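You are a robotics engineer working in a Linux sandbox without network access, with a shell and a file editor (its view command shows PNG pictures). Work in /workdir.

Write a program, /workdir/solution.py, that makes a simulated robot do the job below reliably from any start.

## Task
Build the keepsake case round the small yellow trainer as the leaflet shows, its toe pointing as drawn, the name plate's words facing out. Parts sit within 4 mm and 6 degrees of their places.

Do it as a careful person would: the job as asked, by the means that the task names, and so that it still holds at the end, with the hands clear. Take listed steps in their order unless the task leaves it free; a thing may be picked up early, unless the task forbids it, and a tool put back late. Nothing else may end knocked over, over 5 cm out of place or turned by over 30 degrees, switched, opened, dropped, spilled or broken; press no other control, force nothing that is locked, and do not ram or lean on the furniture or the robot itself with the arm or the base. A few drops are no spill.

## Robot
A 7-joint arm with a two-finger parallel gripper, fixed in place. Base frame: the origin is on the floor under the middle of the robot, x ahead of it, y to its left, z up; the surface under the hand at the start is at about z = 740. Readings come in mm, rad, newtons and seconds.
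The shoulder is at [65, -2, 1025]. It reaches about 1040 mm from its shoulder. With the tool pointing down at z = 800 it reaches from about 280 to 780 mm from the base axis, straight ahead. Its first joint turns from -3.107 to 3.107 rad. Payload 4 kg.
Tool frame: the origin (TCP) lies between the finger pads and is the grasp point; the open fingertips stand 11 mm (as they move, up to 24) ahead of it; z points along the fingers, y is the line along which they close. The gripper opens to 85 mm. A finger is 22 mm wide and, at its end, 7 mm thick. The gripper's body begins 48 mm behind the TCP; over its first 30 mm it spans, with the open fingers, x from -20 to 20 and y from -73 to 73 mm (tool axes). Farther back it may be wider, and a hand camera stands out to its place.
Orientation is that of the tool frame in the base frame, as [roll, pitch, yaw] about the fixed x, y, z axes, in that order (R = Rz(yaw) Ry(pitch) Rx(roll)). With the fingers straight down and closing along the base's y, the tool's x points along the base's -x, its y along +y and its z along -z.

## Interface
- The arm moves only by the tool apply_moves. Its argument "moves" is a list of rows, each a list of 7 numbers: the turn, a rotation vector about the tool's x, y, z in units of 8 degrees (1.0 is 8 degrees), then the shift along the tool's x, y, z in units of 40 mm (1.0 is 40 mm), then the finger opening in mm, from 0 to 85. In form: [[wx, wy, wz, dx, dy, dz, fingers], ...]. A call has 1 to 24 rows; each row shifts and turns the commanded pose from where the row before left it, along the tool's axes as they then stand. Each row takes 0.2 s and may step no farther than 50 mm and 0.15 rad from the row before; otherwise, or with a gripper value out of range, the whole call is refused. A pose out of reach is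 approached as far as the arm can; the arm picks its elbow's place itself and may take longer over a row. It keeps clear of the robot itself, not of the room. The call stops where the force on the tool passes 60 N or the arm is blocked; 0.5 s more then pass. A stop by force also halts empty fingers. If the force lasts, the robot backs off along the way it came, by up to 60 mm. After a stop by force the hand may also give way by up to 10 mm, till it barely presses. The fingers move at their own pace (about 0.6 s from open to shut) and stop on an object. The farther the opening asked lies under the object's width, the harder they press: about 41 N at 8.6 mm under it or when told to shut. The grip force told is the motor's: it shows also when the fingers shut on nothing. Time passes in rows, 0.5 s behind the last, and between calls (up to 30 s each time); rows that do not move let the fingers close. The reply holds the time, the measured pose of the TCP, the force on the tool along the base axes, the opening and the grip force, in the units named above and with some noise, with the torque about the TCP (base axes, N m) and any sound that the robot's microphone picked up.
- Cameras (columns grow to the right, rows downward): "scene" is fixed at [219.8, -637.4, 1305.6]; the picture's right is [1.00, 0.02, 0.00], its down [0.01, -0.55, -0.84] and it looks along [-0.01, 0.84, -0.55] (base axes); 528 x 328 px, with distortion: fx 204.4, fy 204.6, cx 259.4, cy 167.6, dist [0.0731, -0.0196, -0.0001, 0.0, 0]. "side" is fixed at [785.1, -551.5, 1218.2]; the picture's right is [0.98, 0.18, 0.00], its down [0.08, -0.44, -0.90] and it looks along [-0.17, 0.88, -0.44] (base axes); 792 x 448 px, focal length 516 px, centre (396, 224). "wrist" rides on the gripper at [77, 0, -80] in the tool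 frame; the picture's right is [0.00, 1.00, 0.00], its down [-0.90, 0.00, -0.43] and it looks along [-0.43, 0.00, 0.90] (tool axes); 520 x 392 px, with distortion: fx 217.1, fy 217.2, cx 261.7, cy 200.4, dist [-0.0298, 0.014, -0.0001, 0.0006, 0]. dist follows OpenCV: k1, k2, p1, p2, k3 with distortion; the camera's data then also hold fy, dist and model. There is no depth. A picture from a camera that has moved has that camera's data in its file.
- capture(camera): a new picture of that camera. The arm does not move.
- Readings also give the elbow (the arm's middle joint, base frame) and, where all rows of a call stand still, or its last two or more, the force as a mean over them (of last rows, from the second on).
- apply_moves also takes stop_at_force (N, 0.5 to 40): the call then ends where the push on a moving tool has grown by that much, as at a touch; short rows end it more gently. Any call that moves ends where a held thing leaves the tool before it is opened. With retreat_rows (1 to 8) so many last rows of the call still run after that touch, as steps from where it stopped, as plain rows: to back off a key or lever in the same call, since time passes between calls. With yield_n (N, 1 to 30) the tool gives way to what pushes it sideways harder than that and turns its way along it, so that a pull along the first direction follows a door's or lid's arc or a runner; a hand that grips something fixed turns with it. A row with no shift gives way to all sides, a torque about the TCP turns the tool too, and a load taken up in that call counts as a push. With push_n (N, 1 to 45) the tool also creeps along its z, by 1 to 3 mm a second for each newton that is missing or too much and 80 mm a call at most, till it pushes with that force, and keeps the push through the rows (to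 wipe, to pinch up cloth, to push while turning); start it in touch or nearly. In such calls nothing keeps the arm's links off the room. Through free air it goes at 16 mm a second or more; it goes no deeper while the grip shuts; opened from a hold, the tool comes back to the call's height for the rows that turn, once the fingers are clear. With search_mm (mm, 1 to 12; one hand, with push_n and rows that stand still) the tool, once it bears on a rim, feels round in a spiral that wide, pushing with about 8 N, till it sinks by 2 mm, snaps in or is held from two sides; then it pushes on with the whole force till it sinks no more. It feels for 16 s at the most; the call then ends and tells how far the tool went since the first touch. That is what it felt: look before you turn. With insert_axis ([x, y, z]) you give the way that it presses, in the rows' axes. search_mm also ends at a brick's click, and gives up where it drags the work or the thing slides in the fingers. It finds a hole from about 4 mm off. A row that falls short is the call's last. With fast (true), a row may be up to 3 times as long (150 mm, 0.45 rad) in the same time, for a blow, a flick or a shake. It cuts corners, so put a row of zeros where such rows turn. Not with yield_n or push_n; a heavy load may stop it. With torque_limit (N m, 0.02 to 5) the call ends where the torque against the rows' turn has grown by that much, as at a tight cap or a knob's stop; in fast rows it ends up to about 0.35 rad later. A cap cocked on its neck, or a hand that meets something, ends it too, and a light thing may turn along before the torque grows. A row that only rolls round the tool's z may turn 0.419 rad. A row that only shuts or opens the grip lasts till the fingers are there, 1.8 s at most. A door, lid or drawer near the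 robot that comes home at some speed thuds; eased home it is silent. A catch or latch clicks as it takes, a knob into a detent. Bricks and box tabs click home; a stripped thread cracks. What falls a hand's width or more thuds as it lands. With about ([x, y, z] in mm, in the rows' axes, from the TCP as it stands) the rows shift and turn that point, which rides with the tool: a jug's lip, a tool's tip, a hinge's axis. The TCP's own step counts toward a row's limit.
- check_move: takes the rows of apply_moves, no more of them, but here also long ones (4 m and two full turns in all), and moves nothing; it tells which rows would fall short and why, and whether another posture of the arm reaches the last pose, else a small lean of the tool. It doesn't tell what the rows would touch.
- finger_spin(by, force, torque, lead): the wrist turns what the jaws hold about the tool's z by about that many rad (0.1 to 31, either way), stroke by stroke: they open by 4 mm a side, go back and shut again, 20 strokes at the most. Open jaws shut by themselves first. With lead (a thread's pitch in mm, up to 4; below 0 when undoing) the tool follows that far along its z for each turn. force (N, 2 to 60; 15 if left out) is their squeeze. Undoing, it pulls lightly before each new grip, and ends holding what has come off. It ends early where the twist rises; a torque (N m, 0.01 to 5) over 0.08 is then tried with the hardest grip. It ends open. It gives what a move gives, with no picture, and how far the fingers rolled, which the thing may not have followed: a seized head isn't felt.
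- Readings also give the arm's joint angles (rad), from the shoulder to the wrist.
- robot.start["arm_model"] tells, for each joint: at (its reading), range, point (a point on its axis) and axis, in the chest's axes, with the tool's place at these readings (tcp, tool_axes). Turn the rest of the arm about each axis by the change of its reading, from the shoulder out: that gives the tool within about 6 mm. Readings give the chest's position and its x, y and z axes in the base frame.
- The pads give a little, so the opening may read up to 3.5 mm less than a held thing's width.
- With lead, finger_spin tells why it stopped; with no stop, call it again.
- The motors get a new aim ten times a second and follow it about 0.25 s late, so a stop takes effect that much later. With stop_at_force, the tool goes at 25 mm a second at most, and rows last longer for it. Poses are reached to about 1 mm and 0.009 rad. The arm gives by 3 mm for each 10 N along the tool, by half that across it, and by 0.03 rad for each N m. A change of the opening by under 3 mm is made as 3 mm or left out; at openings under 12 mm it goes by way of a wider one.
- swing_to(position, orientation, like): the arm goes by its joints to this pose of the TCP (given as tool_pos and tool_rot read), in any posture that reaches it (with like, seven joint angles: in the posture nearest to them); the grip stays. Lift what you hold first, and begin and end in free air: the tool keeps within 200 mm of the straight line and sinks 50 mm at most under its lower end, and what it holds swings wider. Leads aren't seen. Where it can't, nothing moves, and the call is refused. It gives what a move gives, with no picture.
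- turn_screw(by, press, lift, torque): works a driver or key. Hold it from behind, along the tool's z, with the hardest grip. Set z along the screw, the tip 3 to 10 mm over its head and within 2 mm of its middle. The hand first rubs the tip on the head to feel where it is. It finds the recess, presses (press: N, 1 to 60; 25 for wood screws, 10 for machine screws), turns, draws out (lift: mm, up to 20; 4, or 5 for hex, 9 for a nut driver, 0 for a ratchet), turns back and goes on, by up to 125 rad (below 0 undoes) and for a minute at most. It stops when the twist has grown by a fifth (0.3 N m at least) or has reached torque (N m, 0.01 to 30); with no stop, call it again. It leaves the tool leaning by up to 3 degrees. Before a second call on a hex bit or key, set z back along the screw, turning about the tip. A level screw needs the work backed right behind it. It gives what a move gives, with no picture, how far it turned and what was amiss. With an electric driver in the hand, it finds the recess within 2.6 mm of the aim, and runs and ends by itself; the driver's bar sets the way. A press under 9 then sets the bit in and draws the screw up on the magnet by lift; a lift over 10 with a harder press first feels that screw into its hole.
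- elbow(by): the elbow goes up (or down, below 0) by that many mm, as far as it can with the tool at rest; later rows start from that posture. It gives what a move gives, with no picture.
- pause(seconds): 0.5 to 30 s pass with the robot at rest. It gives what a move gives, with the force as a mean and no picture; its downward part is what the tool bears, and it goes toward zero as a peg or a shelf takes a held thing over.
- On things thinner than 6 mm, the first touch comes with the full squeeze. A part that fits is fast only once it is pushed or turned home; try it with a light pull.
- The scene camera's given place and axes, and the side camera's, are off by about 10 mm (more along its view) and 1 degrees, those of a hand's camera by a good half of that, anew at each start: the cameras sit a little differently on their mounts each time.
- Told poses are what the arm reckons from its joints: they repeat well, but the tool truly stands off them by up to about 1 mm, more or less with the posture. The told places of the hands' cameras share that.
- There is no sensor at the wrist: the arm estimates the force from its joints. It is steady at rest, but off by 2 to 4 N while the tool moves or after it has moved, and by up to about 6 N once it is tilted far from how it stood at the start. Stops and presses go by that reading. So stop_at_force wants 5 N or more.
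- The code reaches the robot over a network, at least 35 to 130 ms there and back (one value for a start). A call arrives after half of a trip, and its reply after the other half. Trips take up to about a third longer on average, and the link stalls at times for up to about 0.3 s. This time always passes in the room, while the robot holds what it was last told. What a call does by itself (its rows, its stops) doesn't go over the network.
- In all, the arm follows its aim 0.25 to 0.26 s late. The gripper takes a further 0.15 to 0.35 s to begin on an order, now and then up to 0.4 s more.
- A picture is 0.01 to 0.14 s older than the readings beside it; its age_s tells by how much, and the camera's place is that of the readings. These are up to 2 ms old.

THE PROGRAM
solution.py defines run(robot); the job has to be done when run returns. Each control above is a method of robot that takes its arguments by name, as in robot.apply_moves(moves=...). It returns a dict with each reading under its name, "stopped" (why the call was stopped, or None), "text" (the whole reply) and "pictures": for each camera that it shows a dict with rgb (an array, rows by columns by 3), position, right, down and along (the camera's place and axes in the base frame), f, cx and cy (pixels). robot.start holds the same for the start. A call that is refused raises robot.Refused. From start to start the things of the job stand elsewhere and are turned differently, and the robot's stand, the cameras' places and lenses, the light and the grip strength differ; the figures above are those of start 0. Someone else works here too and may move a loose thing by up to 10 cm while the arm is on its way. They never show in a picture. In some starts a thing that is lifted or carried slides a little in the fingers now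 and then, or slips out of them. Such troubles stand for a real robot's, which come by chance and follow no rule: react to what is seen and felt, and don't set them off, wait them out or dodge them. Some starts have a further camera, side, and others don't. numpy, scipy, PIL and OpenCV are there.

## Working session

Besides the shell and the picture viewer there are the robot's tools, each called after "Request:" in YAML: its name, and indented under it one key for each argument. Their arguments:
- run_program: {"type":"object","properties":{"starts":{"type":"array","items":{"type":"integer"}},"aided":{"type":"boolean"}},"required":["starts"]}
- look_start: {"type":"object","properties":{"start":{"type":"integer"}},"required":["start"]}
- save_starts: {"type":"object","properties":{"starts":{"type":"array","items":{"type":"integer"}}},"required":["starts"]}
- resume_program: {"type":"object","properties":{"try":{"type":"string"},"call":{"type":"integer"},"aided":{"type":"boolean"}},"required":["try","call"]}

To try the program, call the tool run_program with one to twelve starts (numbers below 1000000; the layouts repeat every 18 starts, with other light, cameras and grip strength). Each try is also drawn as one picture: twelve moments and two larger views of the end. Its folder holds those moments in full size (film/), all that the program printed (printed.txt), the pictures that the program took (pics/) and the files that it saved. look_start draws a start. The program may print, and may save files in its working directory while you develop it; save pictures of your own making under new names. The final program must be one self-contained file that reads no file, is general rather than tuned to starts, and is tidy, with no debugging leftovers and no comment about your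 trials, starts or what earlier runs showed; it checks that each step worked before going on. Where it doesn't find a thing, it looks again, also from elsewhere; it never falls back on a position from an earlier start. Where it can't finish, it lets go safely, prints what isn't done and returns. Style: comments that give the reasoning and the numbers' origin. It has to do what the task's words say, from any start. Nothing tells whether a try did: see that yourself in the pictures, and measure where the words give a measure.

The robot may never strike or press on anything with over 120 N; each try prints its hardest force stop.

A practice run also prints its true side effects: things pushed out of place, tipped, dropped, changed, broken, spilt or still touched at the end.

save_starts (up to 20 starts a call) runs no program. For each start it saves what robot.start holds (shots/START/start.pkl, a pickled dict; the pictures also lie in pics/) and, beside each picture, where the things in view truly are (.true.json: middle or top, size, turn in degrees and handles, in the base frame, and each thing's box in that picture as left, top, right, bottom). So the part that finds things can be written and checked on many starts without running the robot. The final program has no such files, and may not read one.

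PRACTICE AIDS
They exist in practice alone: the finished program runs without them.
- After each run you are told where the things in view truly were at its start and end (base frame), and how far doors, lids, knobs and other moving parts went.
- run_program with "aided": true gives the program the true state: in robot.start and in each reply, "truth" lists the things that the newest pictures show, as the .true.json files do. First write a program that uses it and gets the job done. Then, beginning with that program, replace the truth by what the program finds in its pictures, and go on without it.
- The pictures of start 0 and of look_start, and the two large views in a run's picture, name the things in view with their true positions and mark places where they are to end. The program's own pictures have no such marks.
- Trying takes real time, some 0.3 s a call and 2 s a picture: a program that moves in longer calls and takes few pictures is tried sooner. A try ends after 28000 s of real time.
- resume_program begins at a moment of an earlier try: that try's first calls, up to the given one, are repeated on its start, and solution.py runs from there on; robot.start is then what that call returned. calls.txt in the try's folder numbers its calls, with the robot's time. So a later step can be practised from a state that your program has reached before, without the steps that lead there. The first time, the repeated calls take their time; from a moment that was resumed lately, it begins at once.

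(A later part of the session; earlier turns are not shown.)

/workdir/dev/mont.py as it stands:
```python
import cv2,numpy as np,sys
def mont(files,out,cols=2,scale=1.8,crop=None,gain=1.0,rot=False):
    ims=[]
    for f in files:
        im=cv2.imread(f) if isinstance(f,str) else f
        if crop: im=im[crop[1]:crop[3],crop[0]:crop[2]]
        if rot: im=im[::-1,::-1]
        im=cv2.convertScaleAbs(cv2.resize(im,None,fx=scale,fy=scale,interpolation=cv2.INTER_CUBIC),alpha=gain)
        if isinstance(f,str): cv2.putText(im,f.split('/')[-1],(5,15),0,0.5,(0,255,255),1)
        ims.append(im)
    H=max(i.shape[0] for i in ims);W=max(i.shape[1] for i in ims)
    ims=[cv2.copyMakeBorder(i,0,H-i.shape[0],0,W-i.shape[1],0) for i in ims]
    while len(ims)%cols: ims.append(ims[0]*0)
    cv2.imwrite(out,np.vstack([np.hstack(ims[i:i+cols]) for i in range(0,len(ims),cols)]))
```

```bash
cd /workdir && cat src/c_see.py src/d_search.py src/e_fit.py
```

```text
# --------------------------------------------------------------------------- pictures

class View:
    """A picture of the wrist camera, with the hand as it stood."""

    def __init__(self, picture, tool, opening):
        self.rgb = picture['rgb']
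        self.image = self.rgb.astype(np.float32)
        self.tool = tool
        self.focal = np.array([picture['f'], picture.get('fy', picture['f'])])
        self.centre = np.array([picture['cx'], picture['cy']])
        self.dist = picture.get('dist', [0.0] * 5)
        self.fingers = fingers(opening).at(tool)

    def pixels(self, points, mount):
        """Where points (..., 3) show; `mount` is the camera's pose in the tool frame."""
        local = carry(inv(self.tool @ mount), points)
        depth = np.maximum(local[..., 2], 1.0)
        x, y = np.clip(local[..., 0] / depth, -2, 2), np.clip(local[..., 1] / depth, -2, 2)
        k1, k2, p1, p2, k3 = self.dist
        r = x * x + y * y
        gain = 1 + r * (k1 + r * (k2 + r * k3))
        bent = [x * gain + 2 * p1 * x * y + p2 * (r + 2 * x * x),
                y * gain + p1 * (r + 2 * y * y) + 2 * p2 * x * y]
        return np.stack(bent, -1) * self.focal + self.centre

    def eye(self, mount):
        return (self.tool @ mount)[:3, 3]

    def shows(self, points, mount):
        """Which points (n, 3) are in the picture and not behind the fingers."""
        pixels = self.pixels(points, mount)
        inside = ((pixels > 3) & (pixels < np.array(self.rgb.shape[1::-1]) - 4)).all(1)
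        inside[inside] = ~self.fingers.hide(self.eye(mount), points[inside], slack=-1.5)
        return inside


def told_mount(picture, tool):
    """The wrist camera's pose in the tool frame as told, which is off by up to some 12 mm."""
    camera = shift(*picture['position'])
    axes = np.column_stack([picture['right'], picture['down'], picture['along']])
    camera[:3, :3] = Rotation.from_matrix(axes).as_matrix()
    return inv(tool) @ camera


def sample(image, pixels):
    """The image's values at pixels (rows, columns, 2), between the pixel centres too."""
    return cv2.remap(image, pixels.astype(np.float32), None, cv2.INTER_CUBIC,
                     borderMode=cv2.BORDER_REPLICATE)


# --------------------------------------------------------------------------- finding by colour

# Each material's log(red/green) and log(green/blue), less those of the blue-grey table.
MATERIALS = dict(table=(0, 0), white=(0.09, 0.05), pine=(0.17, 0.24), oak=(0.37, 0.37),
                 felt=(-0.06, -0.26), yellow=(0.30, 0.75))


def chroma(view):
    logs = np.log(cv2.GaussianBlur(view.rgb, (0, 0), 0.8).astype(np.float32) + 8)
    return logs[..., :2] - logs[..., 1:]


def table_chroma(views):
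    """The light's cast: the table is the least red of the greyish things, and fills much."""
    values = np.concatenate([chroma(view)[:230:2, ::2].reshape(-1, 2) for view in views])
    values = values[np.abs(values[:, 1]) < 0.15]
    return np.median(values[values[:, 0] < np.percentile(values[:, 0], 45)], axis=0)


def materials(view, cast):
    """Each pixel's nearest material, as an index; the first ratio varies half as much."""
    values = np.minimum(chroma(view) - cast, (1.0, 0.75))[:, :, None]
    return (((values - np.array(list(MATERIALS.values()))) * (2, 1)) ** 2).sum(3).argmin(2)


def ring(x0, x1, y0, y1, z, grow=0.0, count=8):
    """Points along the sides of a level rectangle that is grown by `grow`."""
    x0, x1, y0, y1 = x0 - grow, x1 + grow, y0 - grow, y1 + grow
    along = (np.arange(count) + 0.5) / count
    return ([(x0 + (x1 - x0) * t, y, z) for t in along for y in (y0, y1)]
            + [(x, y0 + (y1 - y0) * t, z) for t in along for x in (x0, x1)])


def search(marks, views, mount, cast, middle, radius, yaws, cell):
    """The upright pose within `radius` of `middle` at which most marks show their colour.

    Marks are groups of (materials, points of the thing). Returns the pose and the share of
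    points that agree, each group counting the same and a point that isn't shown as 0.3.
    """
    extent = max(np.linalg.norm(np.array(points)[:, :2], axis=1).max() for _, points in marks)
    inner, border = int(radius / cell), int(extent / cell) + 1
    ticks = cell * np.arange(-inner - border, inner + border + 1.0)
    labels = [materials(view, cast) for view in views]

    def level(z):
        """For each material, the share of the views that show it at this height."""
        points = np.stack(np.broadcast_arrays(ticks[:, None], ticks, z), -1).reshape(-1, 3) + middle
        votes = np.zeros((len(MATERIALS), len(points)), np.float32)
        for view, label in zip(views, labels):
            shown = np.flatnonzero(view.shows(points, mount))
            column, row = np.round(view.pixels(points[shown], mount)).astype(int).T
            votes[label[row, column], shown] += 1
        return votes.reshape(-1, len(ticks), len(ticks))

    levels = {z: level(z) for z in {point[2] for _, points in marks for point in points}}
    layers = []
    for names, points in marks:
        wanted = [list(MATERIALS).index(name) for name in names.split()]
        for z in {point[2] for point in points}:
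            total = levels[z].sum(0)
            share = np.where(total > 0, levels[z][wanted].sum(0) / np.maximum(total, 1), 0.3)
            layers.append(((share / len(points) / len(marks)).astype(np.float32),
                           [point for point in points if point[2] == z]))
    size, best = 2 * inner + 1, (None, -1.0)
    for yaw in yaws:
        score = np.zeros((size, size), np.float32)
        for layer, points in layers:
            for i, j in np.round(carry(turn(z=yaw), points)[:, :2] / cell).astype(int) + border:
                score += layer[i:i + size, j:j + size]
        score = cv2.GaussianBlur(score, (0, 0), 1.0)
        i, j = np.unravel_index(score.argmax(), score.shape)
        if score[i, j] > best[1]:
            best = shift(*middle) @ shift(cell * (i - inner), cell * (j - inner)) @ turn(z=yaw), score[i, j]
    return best


# --------------------------------------------------------------------------- measuring by edges

class Trace:
    """A model's edges as points in one view, and how sharp the picture is across each."""

    PITCH = 0.25  # pixels between the samples across an edge

    def __init__(self, view, mount, edges, solids, reach):
        lengths = np.linalg.norm(edges[:, 1] - edges[:, 0], axis=1)
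        counts = np.clip(lengths / 3, 2, 16).astype(int)
        which = np.repeat(np.arange(len(edges)), counts)
        share = np.concatenate([(np.arange(count) + 1) / (count + 1) for count in counts])
        ways = (edges[:, 1] - edges[:, 0])[which]
        points = edges[which, 0] + share[:, None] * ways
        pixels = view.pixels(points, mount)
        along = view.pixels(points + ways / lengths[which, None], mount) - pixels
        scale = np.linalg.norm(along, axis=1)
        shown = view.shows(points, mount) & ~solids.hide(view.eye(mount), points) & (scale > 0.15)
        self.view, self.points, self.pixels = view, points[shown], pixels[shown]
        self.which = which[shown]
        along = along[shown] / scale[shown, None]
        self.across = np.column_stack([along[:, 1], -along[:, 0]])
        self.offsets = np.arange(-reach, reach + self.PITCH / 2, self.PITCH)
        self.strength = np.zeros((len(self.points), len(self.offsets)), np.float32)
        if shown.any():
            # The change of colour over 1.5 pixels, three lines side by side against the grain.
            spots = np.arange(-reach - 0.75, reach + 0.75 + self.PITCH / 2, self.PITCH)
            lines = self.pixels[:, None] + spots[:, None] * self.across[:, None]
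            colour = sum(sample(view.image, lines + side * along[:, None]) for side in (-1, 0, 1)) / 3
            self.strength = np.linalg.norm(colour[:, 6:] - colour[:, :-6], axis=2)

    def slopes(self, frame, mount):
        """Pixels across each edge for a unit of step() of the thing in `frame`, and of the mount."""
        moved = [self.view.pixels(carry(frame @ step(unit) @ inv(frame), self.points), mount)
                 for unit in 0.01 * np.eye(6)]
        moved += [self.view.pixels(self.points, mount @ step(unit)) for unit in 0.01 * np.eye(6)]
        return ((np.array(moved) - self.pixels) * self.across).sum(2).T / 0.01

    def nearest(self, least):
        """For each point, the offset of the best edge, nearer ones preferred, and if there is one."""
        g, rows = self.strength, np.arange(len(self.points))
        peak = (g[:, 1:-1] >= g[:, :-2]) & (g[:, 1:-1] > g[:, 2:]) & (g[:, 1:-1] > least)
        nearness = 1 / (1 + (2 * self.offsets[1:-1] / self.offsets[-1]) ** 2)
        k = (peak * np.sqrt(g[:, 1:-1]) * nearness).argmax(1) + 1
        a, b, c = g[rows, k - 1], g[rows, k], g[rows, k + 1]
        return self.offsets[k] + self.PITCH * (a - c) / np.minimum(2 * (a - 2 * b + c), -1e-6), peak.any(1)


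class Fit:
    """Moves a model until its edges lie on those in the views.

    It is free to move by step() in `frame`, about as far as the six `spread` values say (0: not
    at all). With `hunt`, every place within that many spreads is tried before it is refined.
    """

    LEAST = 9.0   # the weakest change of colour that counts as an edge; the grain makes about 4
    NOISE = 0.6   # pixels; more than an edge point's scatter, as neighbours share their errors

    def __init__(self, edges, solids, pose, others, views, mount, frame, spread,
                 hunt=0.0, reaches=(3, 2, 1.5, 1.5), mount_spread=(0,) * 6):
        self.model, self.others, self.views = (edges, solids), others, views
        self.start, self.start_mount, self.frame = pose, mount, frame
        self.spread = np.r_[spread, mount_spread].astype(float)
        self.change = np.zeros(12)
        if hunt:
            self.hunt(hunt)
        for reach in reaches:
            self.refine(reach)
        traces = self.traces(1.5)
        found = [trace.nearest(self.LEAST) for trace in traces]
        self.hits = np.concatenate([there & (np.abs(offset) < 0.8) for offset, there in found])
        self.which = np.concatenate([trace.which for trace in traces])
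        self.support = self.hits.sum() / max(len(self.hits), 12)

    @property
    def pose(self):
        return self.frame @ step(self.change[:6]) @ inv(self.frame) @ self.start

    @property
    def mount(self):
        return self.start_mount @ step(self.change[6:])

    def traces(self, reach):
        edges, solids = self.model
        return [Trace(view, self.mount, carry(self.pose, edges), solids.at(self.pose) + self.others, reach)
                for view in self.views]

    def slopes(self, traces):
        frame = self.frame @ step(self.change[:6])
        return np.concatenate([trace.slopes(frame, self.mount) for trace in traces])

    def hunt(self, spreads):
        """Try a grid, about a pixel fine, over the three freedoms that move the edges most."""
        slopes = self.slopes(self.traces(1))
        if len(slopes) < 6:
            return
        sweep = np.sqrt((slopes ** 2).mean(0)) * self.spread * spreads
        free = [k for k in np.argsort(-sweep)[:3] if sweep[k] > 0]
        grid = np.array(list(itertools.product(*[
            np.linspace(-1, 1, 2 * int(min(sweep[k], 15)) + 3) * self.spread[k] * spreads for k in free])))
        reach = int(min(np.abs(slopes[:, free]).dot(grid[-1]).max(), 60)) + 2
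        strength = np.concatenate([trace.strength for trace in self.traces(reach)])
        strength = strength / (strength + 2 * self.LEAST)   # a faint edge counts nearly like a bold one
        score = -0.002 * len(slopes) * ((grid / self.spread[free]) ** 2).sum(1)
        for slope, profile in zip(slopes[:, free], strength):
            spots = np.round((grid @ slope + reach) / Trace.PITCH).astype(int)
            score += profile[np.clip(spots, 0, len(profile) - 1)]
        self.change[free] = grid[score.argmax()]

    def refine(self, reach):
        """Least squares on the edges found within `reach` pixels, stray ones weighted down."""
        traces = self.traces(reach)
        offsets, there = map(np.concatenate, zip(*[trace.nearest(self.LEAST) for trace in traces]))
        free = self.spread > 0
        slopes, offsets = self.slopes(traces)[there][:, free], offsets[there]
        prior, change = self.spread[free] ** -2, np.zeros(free.sum())
        for _ in range(5):
            weight = self.NOISE ** -2 / (1 + ((offsets - slopes @ change) / (reach / 3)) ** 2)
            normal = slopes.T @ (slopes * weight[:, None]) + np.diag(prior)
            change = np.linalg.solve(normal, slopes.T @ (weight * offsets) - prior * self.change[free])
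        self.change[free] += change
        self.doubt = np.zeros(12)
        self.doubt[free] = np.sqrt(np.diag(np.linalg.inv(normal)))
```

```bash
cd /workdir && cat src/f_things.py; cat dev/off.py; cat /tmp/marks.py; cat summary.txt
```

```text
# --------------------------------------------------------------------------- the kit

def path(*points):
    """The edges from point to point."""
    return np.array(list(zip(points, points[1:])), float)


def outline(x0, x1, y0, y1, z):
    return path((x0, y0, z), (x1, y0, z), (x1, y1, z), (x0, y1, z), (x0, y0, z))


def uprights(spots, z0, z1):
    return np.array([((x, y, z0), (x, y, z1)) for x, y in spots], float)


def box_edges(x0, x1, y0, y1, z0, z1):
    return np.concatenate([outline(x0, x1, y0, y1, z1), outline(x0, x1, y0, y1, z0),
                           uprights(itertools.product((x0, x1), (y0, y1)), z0, z1)])


class Shape:
    """What a thing looks like and what room it takes, in its own frame."""

    def __init__(self, edges, spans, marks=None, glass=False):
        self.edges, self.marks, self.glass = np.concatenate(edges), marks, glass
        self.solids = spans if isinstance(spans, Boxes) else Boxes.of(*spans)


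TABLE, TRAY, FLOOR = 740.0, 749.0, 760.0   # heights of the table, of both trays and of the base's top
FELT, RIM = (-98, 98, -40, 40), (-129.7, 129.7, -87.8, 66.5)
POST_HEIGHT, PEG = 102.0, 13.0

BASE = Shape(
    [outline(*FELT, 1.3), outline(-30.5, 30.5, -78.1, -74.4, 0), outline(*RIM, 0)]
    + [outline(x - 4.8, x + 4.8, y - 4.8, y + 4.8, 0) for x in (-113, 113) for y in (-50, 50)],
    [(*RIM, -20, 0)])

GROOVES = np.concatenate([path((-3.3, 9, 0), (-3.3, 3, 0), (3.3, 3, 0), (3.3, 9, 0)),
                          path((9, -3.3, 0), (3, -3.3, 0), (3, 3.3, 0), (9, 3.3, 0)),
                          uprights([(-1.9, 9), (1.9, 9), (9, -1.9), (9, 1.9)], -POST_HEIGHT, -10)])
POST = Shape(
    [GROOVES, path((-3.3, 9, 0), (-9, 9, 0), (-9, -9, 0), (9, -9, 0), (9, -3.3, 0)),
     path((3.3, 9, 0), (9, 9, 0), (9, 3.3, 0)), box_edges(-9, 9, -9, 9, -POST_HEIGHT, 0)[4:]],
    [(-9, 9, -9, 9, -POST_HEIGHT, 0), (-4.5, 4.5, -4.5, 4.5, -POST_HEIGHT - PEG, -POST_HEIGHT)])

WALL_ENDS = shift(x=-113) @ turn(z=-90), shift(x=113) @ turn(z=180)
WALL = Shape(
    [box_edges(-104, 104, -2, 2, -POST_HEIGHT, -2)[:8:2]] + [carry(end, POST.edges) for end in WALL_ENDS],
    Boxes.of((-104, 104, -2, 2, -POST_HEIGHT, -2)) + POST.solids.at(WALL_ENDS[0]) + POST.solids.at(WALL_ENDS[1]))


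def slab(length, height, glass):
    span = (-length / 2, length / 2, -1.5, 1.5, -height, 0)
    return Shape([box_edges(*span)], [span], glass=glass)


SHORT_PANE, LONG_PANE, PLATE = slab(90, 100, True), slab(216, 100, True), slab(60, 30, False)

LID = Shape([outline(-128, 128, -65, 65, -20), box_edges(-30, 30, -7, 7, -20, 0)],
            [(-128, 128, -65, 65, -36, -20), (-30, 30, -7, 7, -20, 0)])

TRAINER = Shape(
    [path((41, 19, 33.5), (50, 11, 34), (56, 2, 34.5), (57.5, -4, 34.5), (56, -11, 34.5), (50, -18, 34), (41, -24, 33.5)),
     path((-54, 22, 20), (-30, 21, 19), (-10, 22, 16), (10, 25, 14), (28, 27, 13), (45, 23, 12)),
     path((-54, -22, 20), (-30, -19, 19), (-5, -21, 15.5), (15, -26, 14), (32, -29, 13), (46, -27.5, 12))]
    + [path((-22, 13 * s, 65), (-21, 20.5 * s, 64), (0, 19.5 * s, 53), (16, 18.5 * s, 44.5), (22, 16 * s, 41), (23, 8 * s, 41)) for s in (-1, 1)]
    + [path((-56.5, 22 * s, 22), (-56.5, 22 * s, 47)) for s in (-1, 1)],
    [(-80, -22, -19, 19, 0, 62), (-22, 10, -18, 18, 0, 44), (10, 70, -20, 15, 0, 30)])

RACK = Shape([outline(-145, 145, -100, 100, 0)],
             [(-145, 145, -100, 100, -9, 0)]
             + [(x - 13, x + 13, 57, 83, 0, 16) for x in (-113, 113)]
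             + [(x - half, x + half, y + 2 * side, y + 8 * side, 0, 18)
                for x, y, half in ((0, 0, 70), (-70, -70, 30), (70, -70, 30)) for side in (-1, 1)])
BOARD = Shape([outline(-135, 135, -150, 150, 0)],
              [(-135, 135, -150, 150, -9, 0)]
              + [(x - 13, x + 13, -88, -62, 0, 16) for x in (-105, -45)]
              + [(-95, -55, -128 + 2 * side, -128 + 8 * side, 0, 9) for side in (-1, 1)])

import sys,pickle,glob,os,numpy as np,cv2,time
sys.path.insert(0,'/workdir'); sys.path.insert(0,'/workdir/dev')
np.set_printoptions(precision=2,suppress=True,linewidth=200)
exec(''.join(open(f).read() for f in sorted(glob.glob('/workdir/src/[a-z]_*.py'))))
from mont import mont
def pose_of(r):
    p=shift(*r['tool_pos']); p[:3,:3]=Rotation.from_euler('xyz',r['tool_rot']).as_matrix(); return p
def load(run):
    log=pickle.load(open(f'/workdir/runs/{run}/log.pkl','rb')); V={}; truth={}
    for k,r in log.items():
        if 'wrist' not in r['pictures']: continue
        V[k]=View(r['pictures']['wrist'],pose_of(r['last']),r['last']['finger_gap']); V[k].truth=r.get('truth')
    return V
import json
def truth(s):
    T={}
    for f in glob.glob(f'/workdir/shots/{s}/**/*.true.json',recursive=True):
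        d=json.load(open(f)); d=d if isinstance(d,list) else d.get('things',d)
        for t in d:
            L=T.setdefault(t['name'],[])
            if not any(u['centre']==t['centre'] for u in L): L.append(t)
    out={}
    P=lambda t,z: shift(t['centre'][0],t['centre'][1],z)@turn(z=t['yaw'])
    out['base']=P(T['oak case base'][0],760)@shift(y=10.6)
    out['wall']=P(T['case back wall'][0],867); out['rack']=out['wall']@shift(0,-70,-118)
    out['plate']=P(T['name plate'][0],779); out['board']=out['plate']@shift(75,128,-30)
    out['shoe']=P(T['small yellow trainer'][0],749); out['lid']=P(T['oak case lid'][0],T['oak case lid'][0]['centre'][2]+18)
    out['posts']=[P(t,867) for t in T['grooved post']]; out['shorts']=[P(t,849) for t in T['short pane']]; out['long']=P(T['long pane'][0],849)
    if 'leaflet' in T: out['leaflet']=P(T['leaflet'][0],740)
    return out
def draw(fit,scale=3,pad=25,only=None):
    ims=[]
    for i,tr in enumerate(fit.traces(1.5)):
        if only is not None and i not in only or len(tr.points)<3: continue
        off,there=tr.nearest(fit.LEAST); lo=np.maximum(tr.pixels.min(0)-pad,0).astype(int); hi=(tr.pixels.max(0)+pad).astype(int)
        im=cv2.convertScaleAbs(cv2.resize(tr.view.rgb[lo[1]:hi[1],lo[0]:hi[0],::-1],None,fx=scale,fy=scale,interpolation=cv2.INTER_CUBIC),alpha=1.25)
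        for p,o,t in zip(tr.pixels,off,there):
            q=((p-lo+.5)*scale-.5).round().astype(int); cv2.circle(im,tuple(int(x) for x in q),1,(0,255,0) if t and abs(o)<.8 else (0,0,255),-1)
        ims.append(im)
    return ims
def calib(V,T,keys=('cal','survey'),M=None,oth=Boxes()):
    vs=[v for k,v in V.items() if k.startswith(keys)]; M=M0 if M is None else M
    f=Fit(BASE.edges[:4],BASE.solids,T,oth,vs,M,T,(10,10,0,0,0,3),reaches=(24,16,10,6,3),mount_spread=(6,6,6,.7,.7,.7))
    f=Fit(BASE.edges,BASE.solids,f.pose,oth,vs,f.mount,f.pose,(10,10,0,0,0,3),mount_spread=(6,6,6,.7,.7,.7))
    return f,vs
_s=pickle.load(open('/workdir/shots/1/start.pkl','rb')); M0=told_mount(_s['pictures']['wrist'],pose_of(_s))
OUT=(-129.7,129.7,-87.8,66.5); FELT=(-98,98,-40,40)
NOT_OAK='table white pine felt yellow'
M=dict(
base=[('felt',ring(*FELT,0,-6)),('oak',ring(*FELT,0,6)),('oak',ring(*OUT,0,-6)),(NOT_OAK,ring(*OUT,-20,8))],
lid=[('oak',ring(-128,128,-65,65,-20,-7)),('oak',ring(-128,128,-65,65,-20,-35)),(NOT_OAK,ring(-128,128,-65,65,-20,14))],
rack=[('pine',ring(-145,145,-100,100,0,-7)),('pine',ring(-145,145,-100,100,0,-50)),('table white oak',ring(-145,145,-100,100,0,7)),('oak felt',[(x,70,70) for x in range(-113,114,28)])],
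board=[('pine oak',ring(-135,135,-150,150,0,-7)),('pine',ring(-135,135,-150,150,0,-25)),('table white oak',ring(-135,135,-150,150,0,7)),('oak',[(x,-75,z) for x in(-105,-45) for z in (50,90)])],
shoe=[('yellow',[(x,y,36) for x in (-40,-20,0,20) for y in (-23,23)]+[(34,y,36) for y in(-14,0,14)]),('white',[(68,y,26) for y in (-12,0,12)]+[(76,0,26)]),('white pine',[(x,0,52) for x in (-10,0,10)]),('pine table oak felt',ring(-84,84,-32,32,26,14,4))],
leaflet=[('white',[(x,3,6) for x in range(-200,201,25)]),('table pine oak',[(x,-10,6) for x in range(-200,201,25)]),('white',[(x,0.466*z,z) for x in(-200,200) for z in(30,70)]),('table pine oak',[(x,0.466*z,z) for x in(-224,224) for z in(30,70)])])
Z=dict(base=760,lid=786,rack=749,board=749,shoe=749,leaflet=740)
== 0 [203.5, 412.7, 1044.8] [3.14, 0.0, -3.141] [-0.0, -0.0, 1024.7] [1.248, 0.314, 0.021, 1.482, -0.007, 1.344, 1.915] [65.1, -1.7, 0.0]
    scene [ 219.8 -637.4 1305.6] [-0.0132  0.8381 -0.5454] 204.4 (328, 528, 3)
    wrist [ 125.6  411.3 1124.6] [ 0.4305  0.0021 -0.9025] 217.1 (392, 520, 3)
    side [ 785.1 -551.5 1218.2] [-0.1651  0.8808 -0.4438] 515.7 (448, 792, 3)
     case back wall [300.0, 584.0, 809.0] [244.0, 18.0, 115.0] 48.0 0 [752.0, 867.0]
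     grooved post [664.0, 127.0, 809.0] [18.0, 18.0, 115.0] -46.0 0 [752.0, 867.0]
     grooved post [706.0, 84.0, 809.0] [18.0, 18.0, 115.0] -46.0 0 [752.0, 867.0]
     long pane [350.0, 539.0, 799.0] [216.0, 3.0, 100.0] 48.0 2 [749.0, 849.0]
     name plate [647.0, 69.0, 764.0] [60.0, 3.0, 30.0] -46.0 0 [749.0, 779.0]
     oak case base [534.0, 333.0, 750.0] [260.0, 155.0, 21.0] -147.0 0 [740.0, 761.0]
     oak case lid [804.0, 0.0, 766.0] [256.0, 130.0, 36.0] -135.0 4 [740.0, 792.0]
     pane rack [352.0, 538.0, 753.0] [200.0, 290.0, 27.0] -42.0 0 [740.0, 767.0]
     short pane [356.0, 440.0, 799.0] [90.0, 3.0, 100.0] 48.0 2 [749.0, 849.0]
     short pane [449.0, 544.0, 799.0] [90.0, 3.0, 100.0] 48.0 2 [749.0, 849.0]
     small yellow trainer [780.0, 195.0, 785.0] [168.0, 63.0, 73.0] 44.0 0 [749.0, 822.0]
== 1 [400.2, 172.4, 987.1] [3.141, 0.0, -3.141] [0.1, 0.0, 1024.9] [-0.072, 0.311, -0.696, 1.768, 0.216, 1.14, 2.449] [59.6, -5.4, 0.0]
    scene [ 222.5 -488.3 1304.7] [ 0.1605  0.7786 -0.6066] 260.8 (328, 528, 3)
    wrist [ 324.2  171.2 1067. ] [ 4.289e-01 -2.000e-04 -9.033e-01] 217.1 (392, 520, 3)
    side [ 727.3 -840.6 1134.1] [-0.1011  0.961  -0.2574] 615.4 (448, 792, 3)
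     case back wall [228.0, 447.0, 809.0] [244.0, 18.0, 115.0] 49.0 0 [752.0, 867.0]
     case lid board [672.0, -8.0, 752.0] [270.0, 300.0, 25.0] -37.0 0 [740.0, 765.0]
     grooved post [543.0, -5.0, 809.0] [18.0, 18.0, 115.0] -37.0 0 [752.0, 867.0]
     grooved post [591.0, -41.0, 809.0] [18.0, 18.0, 115.0] -37.0 0 [752.0, 867.0]
     leaflet [665.0, 410.0, 873.0] [420.0, 193.0, 265.0] -47.0 0 [740.0, 1005.0]
     long pane [279.0, 402.0, 799.0] [216.0, 3.0, 100.0] 49.0 2 [749.0, 849.0]
     name plate [535.0, -65.0, 764.0] [60.0, 3.0, 30.0] -37.0 0 [749.0, 779.0]
     oak case base [448.0, 219.0, 750.0] [260.0, 155.0, 21.0] 22.0 0 [740.0, 761.0]
     oak case lid [805.0, -52.0, 767.0] [256.0, 130.0, 36.0] 11.0 0 [749.0, 785.0]
     pane rack [281.0, 400.0, 753.0] [200.0, 290.0, 27.0] -41.0 0 [740.0, 767.0]
     short pane [286.0, 303.0, 799.0] [90.0, 3.0, 100.0] 49.0 2 [749.0, 849.0]
     short pane [378.0, 408.0, 799.0] [90.0, 3.0, 100.0] 49.0 2 [749.0, 849.0]
     small yellow trainer [646.0, 81.0, 785.0] [168.0, 63.0, 73.0] 53.0 0 [749.0, 822.0]
== 2 [305.7, 344.3, 994.7] [3.138, 0.0, 3.14] [0.1, -0.1, 1024.8] [0.948, 0.318, 0.0, 1.646, -0.002, 1.175, 2.196] [64.4, -3.1, 0.0]
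    scene [ 227.8 -637.7 1469.8] [ 0.5149  0.8136 -0.27  ] 251.8 (328, 528, 3)
    wrist [ 229.2  345.3 1074.3] [ 4.303e-01  6.000e-04 -9.028e-01] 217.1 (392, 520, 3)
    side [ 725.5 -758.8 1129.5] [ 0.0277  0.9671 -0.253 ] 615.4 (448, 792, 3)
     case back wall [369.0, 552.0, 809.0] [244.0, 18.0, 115.0] 41.0 0 [752.0, 867.0]
     grooved post [669.0, 122.0, 809.0] [18.0, 18.0, 115.0] -46.0 0 [752.0, 867.0]
     grooved post [710.0, 78.0, 809.0] [18.0, 18.0, 115.0] -46.0 0 [752.0, 867.0]
     long pane [413.0, 501.0, 799.0] [216.0, 3.0, 100.0] 41.0 2 [749.0, 849.0]
     name plate [651.0, 64.0, 764.0] [60.0, 3.0, 30.0] -46.0 0 [749.0, 779.0]
     oak case base [589.0, 336.0, 750.0] [260.0, 155.0, 21.0] 56.0 0 [740.0, 761.0]
     oak case lid [915.0, 26.0, 767.0] [256.0, 130.0, 36.0] 82.0 0 [749.0, 785.0]
     pane rack [414.0, 499.0, 753.0] [200.0, 290.0, 27.0] -49.0 0 [740.0, 767.0]
     short pane [405.0, 402.0, 799.0] [90.0, 3.0, 100.0] 41.0 2 [749.0, 849.0]
     short pane [512.0, 493.0, 799.0] [90.0, 3.0, 100.0] 41.0 2 [749.0, 849.0]
     small yellow trainer [784.0, 189.0, 785.0] [168.0, 63.0, 73.0] 44.0 0 [749.0, 822.0]
== 3 [428.8, 297.8, 1025.7] [-3.142, -0.002, 3.14] [-0.2, -0.1, 1024.8] [0.586, 0.421, -0.14, 1.393, 0.058, 1.333, 2.412] [63.0, -4.5, 0.0]
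    scene [  63.5 -643.3 1314.6] [0.8959 0.4409 0.0538] 174.6 (328, 528, 3)
    wrist [ 353.   297.5 1105.3] [ 4.298e-01 -7.000e-04 -9.029e-01] 217.1 (392, 520, 3)
    side [ 980.  -640.5 1235.2] [-0.2807  0.8753 -0.3938] 615.4 (448, 792, 3)
     case back wall [354.0, 511.0, 809.0] [244.0, 18.0, 115.0] 58.0 0 [752.0, 867.0]
     grooved post [687.0, 67.0, 809.0] [18.0, 18.0, 115.0] -36.0 0 [752.0, 867.0]
     grooved post [736.0, 32.0, 809.0] [18.0, 18.0, 115.0] -36.0 0 [752.0, 867.0]
     long pane [412.0, 475.0, 799.0] [216.0, 3.0, 100.0] 58.0 2 [749.0, 849.0]
     name plate [680.0, 7.0, 764.0] [60.0, 3.0, 30.0] -36.0 0 [749.0, 779.0]
     oak case base [609.0, 335.0, 750.0] [260.0, 155.0, 21.0] -133.0 0 [740.0, 761.0]
     oak case lid [915.0, 2.0, 767.0] [256.0, 130.0, 36.0] -156.0 0 [749.0, 785.0]
     pane rack [414.0, 474.0, 753.0] [200.0, 290.0, 27.0] -32.0 0 [740.0, 767.0]
     short pane [435.0, 379.0, 799.0] [90.0, 3.0, 100.0] 58.0 2 [749.0, 849.0]
     short pane [509.0, 498.0, 799.0] [90.0, 3.0, 100.0] 58.0 2 [749.0, 849.0]
     small yellow trainer [789.0, 154.0, 785.0] [168.0, 63.0, 73.0] 54.0 0 [749.0, 822.0]
== 4 [454.4, 70.7, 1067.1] [-3.142, 0.0, -3.14] [-0.1, -0.1, 1024.9] [-0.59, 0.417, -1.133, 1.513, 0.379, 1.45, 2.587] [57.0, -4.5, 0.0]
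    scene [ 224.4  494.2 1300.6] [ 0.29   -0.3872 -0.8752] 174.6 (328, 528, 3)
    wrist [ 377.2   71.9 1147.1] [ 4.299e-01 -8.000e-04 -9.029e-01] 217.1 (392, 520, 3)
    side [ 770.8 -551.2 1095.9] [-0.1138  0.955  -0.274 ] 615.4 (448, 792, 3)
     case back wall [358.0, 606.0, 809.0] [244.0, 18.0, 115.0] 42.0 0 [752.0, 867.0]
     grooved post [643.0, 194.0, 809.0] [18.0, 18.0, 115.0] -38.0 0 [752.0, 867.0]
     grooved post [690.0, 158.0, 809.0] [18.0, 18.0, 115.0] -38.0 0 [752.0, 867.0]
     long pane [404.0, 556.0, 799.0] [216.0, 3.0, 100.0] 42.0 2 [749.0, 849.0]
     name plate [634.0, 134.0, 764.0] [60.0, 3.0, 30.0] -38.0 0 [749.0, 779.0]
     oak case base [568.0, 385.0, 750.0] [260.0, 155.0, 21.0] 44.0 0 [740.0, 761.0]
     oak case lid [822.0, 73.0, 765.0] [256.0, 130.0, 36.0] -138.0 4 [740.0, 789.0]
     short pane [399.0, 457.0, 799.0] [90.0, 3.0, 100.0] 42.0 2 [749.0, 849.0]
     short pane [503.0, 551.0, 799.0] [90.0, 3.0, 100.0] 42.0 2 [749.0, 849.0]
     small yellow trainer [747.0, 278.0, 785.0] [168.0, 63.0, 73.0] 52.0 0 [749.0, 822.0]
== 5 [444.8, 116.4, 1035.6] [-3.142, 0.0, 3.142] [-0.1, 0.1, 1024.6] [-0.454, 0.435, -1.096, 1.59, 0.394, 1.36, 2.454] [57.6, -4.8, 0.0]
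    scene [  56.3  495.4 1460.9] [ 0.4191 -0.3021 -0.8562] 268.8 (328, 528, 3)
    wrist [ 368.   117.8 1115.1] [ 4.315e-01  2.000e-04 -9.021e-01] 217.1 (392, 520, 3)
    side [ 756.7 -629.9 1137.4] [-0.1075  0.9469 -0.3031] 615.4 (448, 792, 3)
     case back wall [258.0, 625.0, 809.0] [244.0, 18.0, 115.0] 50.0 0 [752.0, 867.0]
     case lid board [736.0, 173.0, 752.0] [270.0, 300.0, 25.0] -42.0 0 [740.0, 765.0]
< truncated lines 219-235 >
...72.0, 799.0] [216.0, 3.0, 100.0] 45.0 2 [749.0, 849.0]
     name plate [615.0, 20.0, 764.0] [60.0, 3.0, 30.0] -45.0 0 [749.0, 779.0]
     oak case base [563.0, 262.0, 750.0] [260.0, 155.0, 21.0] 55.0 0 [740.0, 761.0]
     oak case lid [837.0, -66.0, 765.0] [256.0, 130.0, 36.0] 18.0 4 [740.0, 790.0]
     short pane [367.0, 373.0, 799.0] [90.0, 3.0, 100.0] 45.0 2 [749.0, 849.0]
     short pane [465.0, 473.0, 799.0] [90.0, 3.0, 100.0] 45.0 2 [749.0, 849.0]
     small yellow trainer [745.0, 149.0, 785.0] [168.0, 63.0, 73.0] 45.0 0 [749.0, 822.0]
== 7 [437.8, 142.1, 1063.7] [-3.142, 0.0, -3.142] [-0.0, -0.1, 1024.6] [-0.384, 0.412, -1.094, 1.515, 0.367, 1.438, 2.417] [58.0, -5.0, 0.0]
    scene [ 219.  -491.7 1461.3] [-0.0684  0.5527 -0.8306] 198.7 (328, 528, 3)
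    wrist [ 361.8  142.8 1143.3] [ 4.299e-01 -3.000e-04 -9.029e-01] 217.1 (392, 520, 3)
    side [ 991.  -484.8 1205.3] [-0.4432  0.7995 -0.4055] 578.3 (448, 792, 3)
     case back wall [353.0, 561.0, 809.0] [244.0, 18.0, 115.0] 44.0 0 [752.0, 867.0]
     grooved post [650.0, 114.0, 809.0] [18.0, 18.0, 115.0] -49.0 0 [752.0, 867.0]
     grooved post [690.0, 69.0, 809.0] [18.0, 18.0, 115.0] -49.0 0 [752.0, 867.0]
     long pane [400.0, 512.0, 799.0] [216.0, 3.0, 100.0] 44.0 2 [749.0, 849.0]
     name plate [630.0, 57.0, 764.0] [60.0, 3.0, 30.0] -49.0 0 [749.0, 779.0]
     oak case base [597.0, 330.0, 750.0] [260.0, 155.0, 21.0] -135.0 0 [740.0, 761.0]
     oak case lid [817.0, 36.0, 767.0] [256.0, 130.0, 36.0] 41.0 0 [749.0, 785.0]
     short pane [398.0, 413.0, 799.0] [90.0, 3.0, 100.0] 44.0 2 [749.0, 849.0]
     short pane [499.0, 510.0, 799.0] [90.0, 3.0, 100.0] 44.0 2 [749.0, 849.0]
     small yellow trainer [769.0, 176.0, 785.0] [168.0, 63.0, 73.0] 41.0 0 [749.0, 822.0]
== 8 [408.4, -214.6, 983.4] [3.141, 0.0, -3.141] [-0.2, -0.2, 1024.9] [-0.187, 0.314, 0.489, 1.723, -0.161, 1.143, -2.419] [59.0, -5.3, 0.0]
    scene [ 230.3  497.8 1303. ] [ 0.6811 -0.1428 -0.7182] 174.6 (328, 528, 3)
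    wrist [ 331.2 -213.8 1063. ] [ 4.300e-01  6.000e-04 -9.028e-01] 217.1 (392, 520, 3)
    side [1127.1 -649.  1286.9] [-0.4769  0.7551 -0.4498] 569.9 (448, 792, 3)
     case back wall [360.0, 518.0, 809.0] [244.0, 18.0, 115.0] 56.0 0 [752.0, 867.0]
     grooved post [705.0, 70.0, 809.0] [18.0, 18.0, 115.0] -46.0 0 [752.0, 867.0]
     grooved post [747.0, 27.0, 809.0] [18.0, 18.0, 115.0] -46.0 0 [752.0, 867.0]
     long pane [416.0, 480.0, 799.0] [216.0, 3.0, 100.0] 56.0 2 [749.0, 849.0]
     name plate [688.0, 12.0, 764.0] [60.0, 3.0, 30.0] -46.0 0 [749.0, 779.0]
     oak case base [607.0, 282.0, 750.0] [260.0, 155.0, 21.0] 70.0 0 [740.0, 761.0]
     oak case lid [952.0, -16.0, 767.0] [256.0, 130.0, 36.0] -62.0 0 [749.0, 785.0]
     short pane [434.0, 383.0, 799.0] [90.0, 3.0, 100.0] 56.0 2 [749.0, 849.0]
     short pane [513.0, 498.0, 799.0] [90.0, 3.0, 100.0] 56.0 2 [749.0, 849.0]
     small yellow trainer [820.0, 138.0, 785.0] [168.0, 63.0, 73.0] 44.0 0 [749.0, 822.0]
== 9 [437.0, 153.7, 1069.3] [3.14, 0.0, 3.141] [-0.0, 0.3, 1024.7] [-0.251, 0.353, -0.902, 1.492, 0.278, 1.428, 2.482] [58.7, -5.2, 0.0]
    scene [ 402.7  496.7 1459.4] [ 0.1797 -0.2181 -0.9593] 232.4 (328, 528, 3)
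    wrist [ 359.6  154.5 1149. ] [ 0.4314  0.0013 -0.9022] 217.1 (392, 520, 3)
    side [ 956.1 -712.5 1076.4] [-0.4186  0.8804 -0.2231] 615.4 (448, 792, 3)
     case back wall [231.0, 480.0, 809.0] [244.0, 18.0, 115.0] 42.0 0 [752.0, 867.0]
     case lid board [668.0, 10.0, 752.0] [270.0, 300.0, 25.0] -38.0 0 [740.0, 765.0]
     grooved post [539.0, 14.0, 809.0] [18.0, 18.0, 115.0] -38.0 0 [752.0, 867.0]
     grooved post [586.0, -22.0, 809.0] [18.0, 18.0, 115.0] -38.0 0 [752.0, 867.0]
     leaflet [701.0, 394.0, 873.0] [420.0, 193.0, 265.0] -44.0 0 [740.0, 1005.0]
     long pane [276.0, 430.0, 799.0] [216.0, 3.0, 100.0] 42.0 2 [749.0, 849.0]
     name plate [530.0, -46.0, 764.0] [60.0, 3.0, 30.0] -38.0 0 [749.0, 779.0]
     oak case base [434.0, 272.0, 750.0] [260.0, 155.0, 21.0] -132.0 0 [740.0, 761.0]
     oak case lid [777.0, -58.0, 767.0] [256.0, 130.0, 36.0] -33.0 0 [749.0, 785.0]
     short pane [271.0, 331.0, 799.0] [90.0, 3.0, 100.0] 42.0 2 [749.0, 849.0]
     short pane [375.0, 424.0, 799.0] [90.0, 3.0, 100.0] 42.0 2 [749.0, 849.0]
     small yellow trainer [643.0, 98.0, 785.0] [168.0, 63.0, 73.0] 52.0 0 [749.0, 822.0]
== 10 [160.8, 430.7, 1043.9] [-3.141, 0.0, -3.142] [-0.1, -0.2, 1024.9] [1.272, 0.332, -0.094, 1.463, 0.031, 1.349, 1.773] [65.1, -1.6, 0.0]
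    scene [ 409.1 -638.  1312.2] [ 0.5994  0.7932 -0.1076] 196.8 (328, 528, 3)
    wrist [  85.1  430.9 1123.9] [ 0.4291 -0.0012 -0.9033] 217.1 (392, 520, 3)
    side [1024.3 -976.2 1329.8] [-0.2692  0.9052 -0.3289] 615.4 (448, 792, 3)
     case back wall [267.0, 556.0, 809.0] [244.0, 18.0, 115.0] 46.0 0 [752.0, 867.0]
     grooved post [592.0, 132.0, 809.0] [18.0, 18.0, 115.0] -42.0 0 [752.0, 867.0]
     grooved post [636.0, 92.0, 809.0] [18.0, 18.0, 115.0] -42.0 0 [752.0, 867.0]
     long pane [317.0, 509.0, 799.0] [216.0, 3.0, 100.0] 46.0 2 [749.0, 849.0]
     name plate [578.0, 73.0, 764.0] [60.0, 3.0, 30.0] -42.0 0 [749.0, 779.0]
     oak case base [515.0, 301.0, 750.0] [260.0, 155.0, 21.0] -152.0 0 [740.0, 761.0]
     oak case lid [865.0, 72.0, 767.0] [256.0, 130.0, 36.0] -14.0 4 [740.0, 794.0]
     pane rack [318.0, 508.0, 753.0] [200.0, 290.0, 27.0] -44.0 0 [740.0, 767.0]
     short pane [319.0, 410.0, 799.0] [90.0, 3.0, 100.0] 46.0 2 [749.0, 849.0]
     short pane [416.0, 511.0, 799.0] [90.0, 3.0, 100.0] 46.0 2 [749.0, 849.0]
     small yellow trainer [702.0, 208.0, 785.0] [168.0, 63.0, 73.0] 48.0 0 [749.0, 822.0]
== 11 [166.1, 428.7, 1016.0] [-3.141, 0.0, 3.14] [0.2, 0.2, 1024.7] [1.316, 0.346, -0.014, 1.534, 0.005, 1.262, 1.812] [65.2, -1.4, 0.0]
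    scene [ 405.2 -484.3 1305.8] [ 0.2871  0.8552 -0.4315] 243.3 (328, 528, 3)
    wrist [  90.2  430.1 1095.6] [ 4.307e-01 -5.000e-04 -9.025e-01] 217.1 (392, 520, 3)
    side [ 586.6 -786.8 1062.9] [-0.0385  0.9827 -0.1809] 615.4 (448, 792, 3)
     case back wall [162.0, 521.0, 809.0] [244.0, 18.0, 115.0] 43.0 0 [752.0, 867.0]
     grooved post [485.0, 66.0, 809.0] [18.0, 18.0, 115.0] -43.0 0 [752.0, 867.0]
     grooved post [529.0, 25.0, 809.0] [18.0, 18.0, 115.0] -43.0 0 [752.0, 867.0]
     long pane [209.0, 472.0, 799.0] [216.0, 3.0, 100.0] 43.0 2 [749.0, 849.0]
     name plate [471.0, 7.0, 764.0] [60.0, 3.0, 30.0] -43.0 0 [749.0, 779.0]
     oak case base [336.0, 259.0, 750.0] [260.0, 155.0, 21.0] 46.0 0 [740.0, 761.0]
     oak case lid [740.0, -17.0, 767.0] [256.0, 130.0, 36.0] 147.0 4 [740.0, 794.0]
     pane rack [210.0, 470.0, 753.0] [200.0, 290.0, 27.0] -47.0 0 [740.0, 767.0]
     short pane [206.0, 373.0, 799.0] [90.0, 3.0, 100.0] 43.0 2 [749.0, 849.0]
     short pane [308.0, 468.0, 799.0] [90.0, 3.0, 100.0] 43.0 2 [749.0, 849.0]
     small yellow trainer [596.0, 140.0, 785.0] [168.0, 63.0, 73.0] 47.0 0 [749.0, 822.0]
== 12 [393.8, 237.3, 1080.8] [-3.142, 0.0, -3.141] [-0.0, -0.1, 1024.7] [0.311, 0.264, -0.407, 1.463, 0.105, 1.436, 2.423] [61.6, -5.1, 0.0]
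    scene [ 222.7 -636.5 1467.6] [ 0.1759  0.8925 -0.4154] 248.1 (328, 528, 3)
    wrist [ 315.9  237.1 1160.7] [ 4.314e-01 -3.000e-04 -9.021e-01] 217.1 (392, 520, 3)
    side [ 764.  -688.  1058.7] [-0.1254  0.9717 -0.2002] 615.4 (448, 792, 3)
     case back wall [246.0, 567.0, 809.0] [244.0, 18.0, 115.0] 45.0 0 [752.0, 867.0]
     grooved post [594.0, 128.0, 809.0] [18.0, 18.0, 115.0] -50.0 0 [752.0, 867.0]
     grooved post [633.0, 82.0, 809.0] [18.0, 18.0, 115.0] -50.0 0 [752.0, 867.0]
     long pane [294.0, 519.0, 799.0] [216.0, 3.0, 100.0] 45.0 2 [749.0, 849.0]
     name plate [573.0, 71.0, 764.0] [60.0, 3.0, 30.0] -50.0 0 [749.0, 779.0]
     oak case base [500.0, 302.0, 750.0] [260.0, 155.0, 21.0] 48.0 0 [740.0, 761.0]
     oak case lid [795.0, -21.0, 767.0] [256.0, 130.0, 36.0] -46.0 4 [740.0, 794.0]
     pane rack [295.0, 518.0, 753.0] [200.0, 290.0, 27.0] -45.0 0 [740.0, 767.0]
     short pane [294.0, 420.0, 799.0] [90.0, 3.0, 100.0] 45.0 2 [749.0, 849.0]
     short pane [393.0, 519.0, 799.0] [90.0, 3.0, 100.0] 45.0 2 [749.0, 849.0]
     small yellow trainer [714.0, 187.0, 785.0] [168.0, 63.0, 73.0] 40.0 0 [749.0, 822.0]
== 13 [402.1, 285.4, 985.8] [3.14, 0.002, -3.141] [0.1, -0.0, 1024.6] [0.545, 0.389, -0.209, 1.581, 0.086, 1.178, 2.368] [62.8, -4.6, 0.0]
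    scene [ 398.9  645.9 1464. ] [-0.0732 -0.2708 -0.9599] 254.8 (328, 528, 3)
    wrist [ 326.3  285.4 1065.4] [ 0.4313  0.0025 -0.9022] 217.1 (392, 520, 3)
    side [ 588.4 -611.5 1255.8] [ 0.0395  0.9222 -0.3847] 615.4 (448, 792, 3)
     case back wall [231.0, 684.0, 809.0] [244.0, 18.0, 115.0] 36.0 0 [752.0, 867.0]
     case lid board [676.0, 201.0, 752.0] [270.0, 300.0, 25.0] -43.0 0 [740.0, 765.0]
     grooved post [548.0, 217.0, 809.0] [18.0, 18.0, 115.0] -43.0 0 [752.0, 867.0]
     grooved post [592.0, 176.0, 809.0] [18.0, 18.0, 115.0] -43.0 0 [752.0, 867.0]
     long pane [271.0, 629.0, 799.0] [216.0, 3.0, 100.0] 36.0 2 [749.0, 849.0]
     name plate [534.0, 158.0, 764.0] [60.0, 3.0, 30.0] -43.0 0 [749.0, 779.0]
     oak case base [461.0, 404.0, 750.0] [260.0, 155.0, 21.0] -51.0 0 [740.0, 761.0]
     oak case lid [819.0, 144.0, 764.0] [256.0, 130.0, 36.0] -94.0 4 [740.0, 789.0]
     pane rack [272.0, 627.0, 753.0] [200.0, 290.0, 27.0] -54.0 0 [740.0, 767.0]
     short pane [255.0, 531.0, 799.0] [90.0, 3.0, 100.0] 36.0 2 [749.0, 849.0]
     short pane [368.0, 613.0, 799.0] [90.0, 3.0, 100.0] 36.0 2 [749.0, 849.0]
     small yellow trainer [659.0, 291.0, 785.0] [168.0, 63.0, 73.0] 47.0 0 [749.0, 822.0]
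== 14 [536.9, 85.2, 1004.1] [-3.141, 0.0, 3.141] [-0.0, -0.1, 1024.8] [-0.365, 0.63, -0.963, 1.388, 0.515, 1.386, 2.541] [58.1, -5.0, 0.0]
    scene [ 229.3 -643.5 1463.8] [ 0.6145  0.4308 -0.6609] 224.0 (328, 528, 3)
    wrist [ 460.5   84.5 1083.6] [ 0.431  -0.0011 -0.9023] 217.1 (392, 520, 3)
    side [ 630.6 -812.7 1134.7] [-0.0076  0.9609 -0.2769] 615.4 (448, 792, 3)
     case back wall [250.0, 453.0, 809.0] [244.0, 18.0, 115.0] 42.0 0 [752.0, 867.0]
     case lid board [691.0, -21.0, 752.0] [270.0, 300.0, 25.0] -49.0 0 [740.0, 765.0]
     grooved post [565.0, 8.0, 809.0] [18.0, 18.0, 115.0] -49.0 0 [752.0, 867.0]
     grooved post [605.0, -37.0, 809.0] [18.0, 18.0, 115.0] -49.0 0 [752.0, 867.0]
     leaflet [725.0, 351.0, 873.0] [420.0, 193.0, 265.0] -45.0 0 [740.0, 1005.0]
     long pane [295.0, 402.0, 799.0] [216.0, 3.0, 100.0] 42.0 2 [749.0, 849.0]
     name plate [546.0, -50.0, 764.0] [60.0, 3.0, 30.0] -49.0 0 [749.0, 779.0]
     oak case base [487.0, 189.0, 750.0] [260.0, 155.0, 21.0] 40.0 0 [740.0, 761.0]
     oak case lid [783.0, -80.0, 767.0] [256.0, 130.0, 36.0] -149.0 3 [744.0, 790.0]
     short pane [290.0, 303.0, 799.0] [90.0, 3.0, 100.0] 42.0 2 [749.0, 849.0]
     short pane [394.0, 397.0, 799.0] [90.0, 3.0, 100.0] 42.0 2 [749.0, 849.0]
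     small yellow trainer [684.0, 71.0, 785.0] [168.0, 63.0, 73.0] 41.0 0 [749.0, 822.0]
== 15 [486.7, 241.3, 1056.6] [3.142, -0.002, -3.142] [-0.1, -0.0, 1024.8] [0.267, 0.473, -0.415, 1.248, 0.187, 1.459, 2.48] [61.4, -5.2, 0.0]
    scene [ 225.9  648.5 1300. ] [ 0.3898 -0.1034 -0.9151] 174.6 (328, 528, 3)
    wrist [ 410.   240.6 1136.5] [ 0.4288  0.0017 -0.9034] 217.1 (392, 520, 3)
    side [ 557.5 -609.4 1217. ] [-0.0262  0.9183 -0.395 ] 613.7 (448, 792, 3)
     case back wall [165.0, 571.0, 809.0] [244.0, 18.0, 115.0] 51.0 0 [752.0, 867.0]
     case lid board [609.0, 134.0, 752.0] [270.0, 300.0, 25.0] -45.0 0 [740.0, 765.0]
     grooved post [481.0, 155.0, 809.0] [18.0, 18.0, 115.0] -45.0 0 [752.0, 867.0]
     grooved post [524.0, 113.0, 809.0] [18.0, 18.0, 115.0] -45.0 0 [752.0, 867.0]
     leaflet [639.0, 537.0, 873.0] [420.0, 193.0, 265.0] -37.0 0 [740.0, 1005.0]
     long pane [218.0, 528.0, 799.0] [216.0, 3.0, 100.0] 51.0 2 [749.0, 849.0]
     name plate [465.0, 97.0, 764.0] [60.0, 3.0, 30.0] -45.0 0 [749.0, 779.0]
     oak case base [413.0, 326.0, 750.0] [260.0, 155.0, 21.0] -114.0 0 [740.0, 761.0]
     oak case lid [690.0, 57.0, 767.0] [256.0, 130.0, 36.0] -120.0 0 [749.0, 785.0]
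     short pane [229.0, 430.0, 799.0] [90.0, 3.0, 100.0] 51.0 2 [749.0, 849.0]
     short pane [317.0, 539.0, 799.0] [90.0, 3.0, 100.0] 51.0 2 [749.0, 849.0]
     small yellow trainer [595.0, 225.0, 785.0] [168.0, 63.0, 73.0] 45.0 0 [749.0, 822.0]
== 16 [262.6, 378.0, 1077.2] [3.14, 0.0, 3.14] [0.1, 0.2, 1024.6] [1.037, 0.283, -0.054, 1.422, 0.016, 1.435, 2.051] [64.6, -2.7, 0.0]
    scene [ 405.2 -490.2 1463.5] [ 0.3426  0.6485 -0.6798] 259.3 (328, 528, 3)
    wrist [ 186.   376.8 1156.9] [ 0.4313  0.001  -0.9022] 217.1 (392, 520, 3)
    side [ 1006.7 -1010.7  1382.3] [-0.2424  0.8956 -0.3729] 615.4 (448, 792, 3)
     case back wall [306.0, 513.0, 809.0] [244.0, 18.0, 115.0] 54.0 0 [752.0, 867.0]
     grooved post [634.0, 83.0, 809.0] [18.0, 18.0, 115.0] -45.0 0 [752.0, 867.0]
     grooved post [677.0, 40.0, 809.0] [18.0, 18.0, 115.0] -45.0 0 [752.0, 867.0]
     long pane [361.0, 474.0, 799.0] [216.0, 3.0, 100.0] 54.0 2 [749.0, 849.0]
     name plate [618.0, 24.0, 764.0] [60.0, 3.0, 30.0] -45.0 0 [749.0, 779.0]
     oak case base [526.0, 241.0, 750.0] [260.0, 155.0, 21.0] -101.0 0 [740.0, 761.0]
     oak case lid [890.0, -6.0, 767.0] [256.0, 130.0, 36.0] 151.0 4 [740.0, 794.0]
     pane rack [362.0, 473.0, 753.0] [200.0, 290.0, 27.0] -36.0 0 [740.0, 767.0]
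     short pane [377.0, 376.0, 799.0] [90.0, 3.0, 100.0] 54.0 2 [749.0, 849.0]
     short pane [459.0, 490.0, 799.0] [90.0, 3.0, 100.0] 54.0 2 [749.0, 849.0]
     small yellow trainer [748.0, 153.0, 785.0] [168.0, 63.0, 73.0] 45.0 0 [749.0, 822.0]
== 17 [438.5, 304.1, 1016.9] [-3.139, 0.0, 3.141] [0.1, 0.1, 1024.9] [0.576, 0.454, -0.157, 1.372, 0.072, 1.323, 2.407] [62.9, -4.5, 0.0]
    scene [  55.3 -636.5 1309.7] [ 0.3497  0.8957 -0.2748] 228.8 (328, 528, 3)
    wrist [ 359.9  304.  1096.5] [ 0.4306 -0.0021 -0.9025] 217.1 (392, 520, 3)
    side [ 584.2 -734.1 1230.9] [-0.0087  0.9083 -0.4183] 587.0 (448, 792, 3)
     case back wall [226.0, 471.0, 809.0] [244.0, 18.0, 115.0] 39.0 0 [752.0, 867.0]
     grooved post [566.0, 23.0, 809.0] [18.0, 18.0, 115.0] -50.0 0 [752.0, 867.0]
     grooved post [605.0, -23.0, 809.0] [18.0, 18.0, 115.0] -50.0 0 [752.0, 867.0]
     leaflet [686.0, 423.0, 873.0] [420.0, 193.0, 265.0] -42.0 0 [740.0, 1005.0]
     long pane [269.0, 418.0, 799.0] [216.0, 3.0, 100.0] 39.0 2 [749.0, 849.0]
     name plate [545.0, -34.0, 764.0] [60.0, 3.0, 30.0] -50.0 0 [749.0, 779.0]
     oak case base [425.0, 230.0, 750.0] [260.0, 155.0, 21.0] -138.0 0 [740.0, 761.0]
     oak case lid [758.0, -118.0, 767.0] [256.0, 130.0, 36.0] 46.0 0 [749.0, 785.0]
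     pane rack [270.0, 417.0, 753.0] [200.0, 290.0, 27.0] -51.0 0 [740.0, 767.0]
     short pane [259.0, 320.0, 799.0] [90.0, 3.0, 100.0] 39.0 2 [749.0, 849.0]
     short pane [367.0, 408.0, 799.0] [90.0, 3.0, 100.0] 39.0 2 [749.0, 849.0]
     small yellow trainer [685.0, 83.0, 785.0] [168.0, 63.0, 73.0] 40.0 0 [749.0, 822.0]
```

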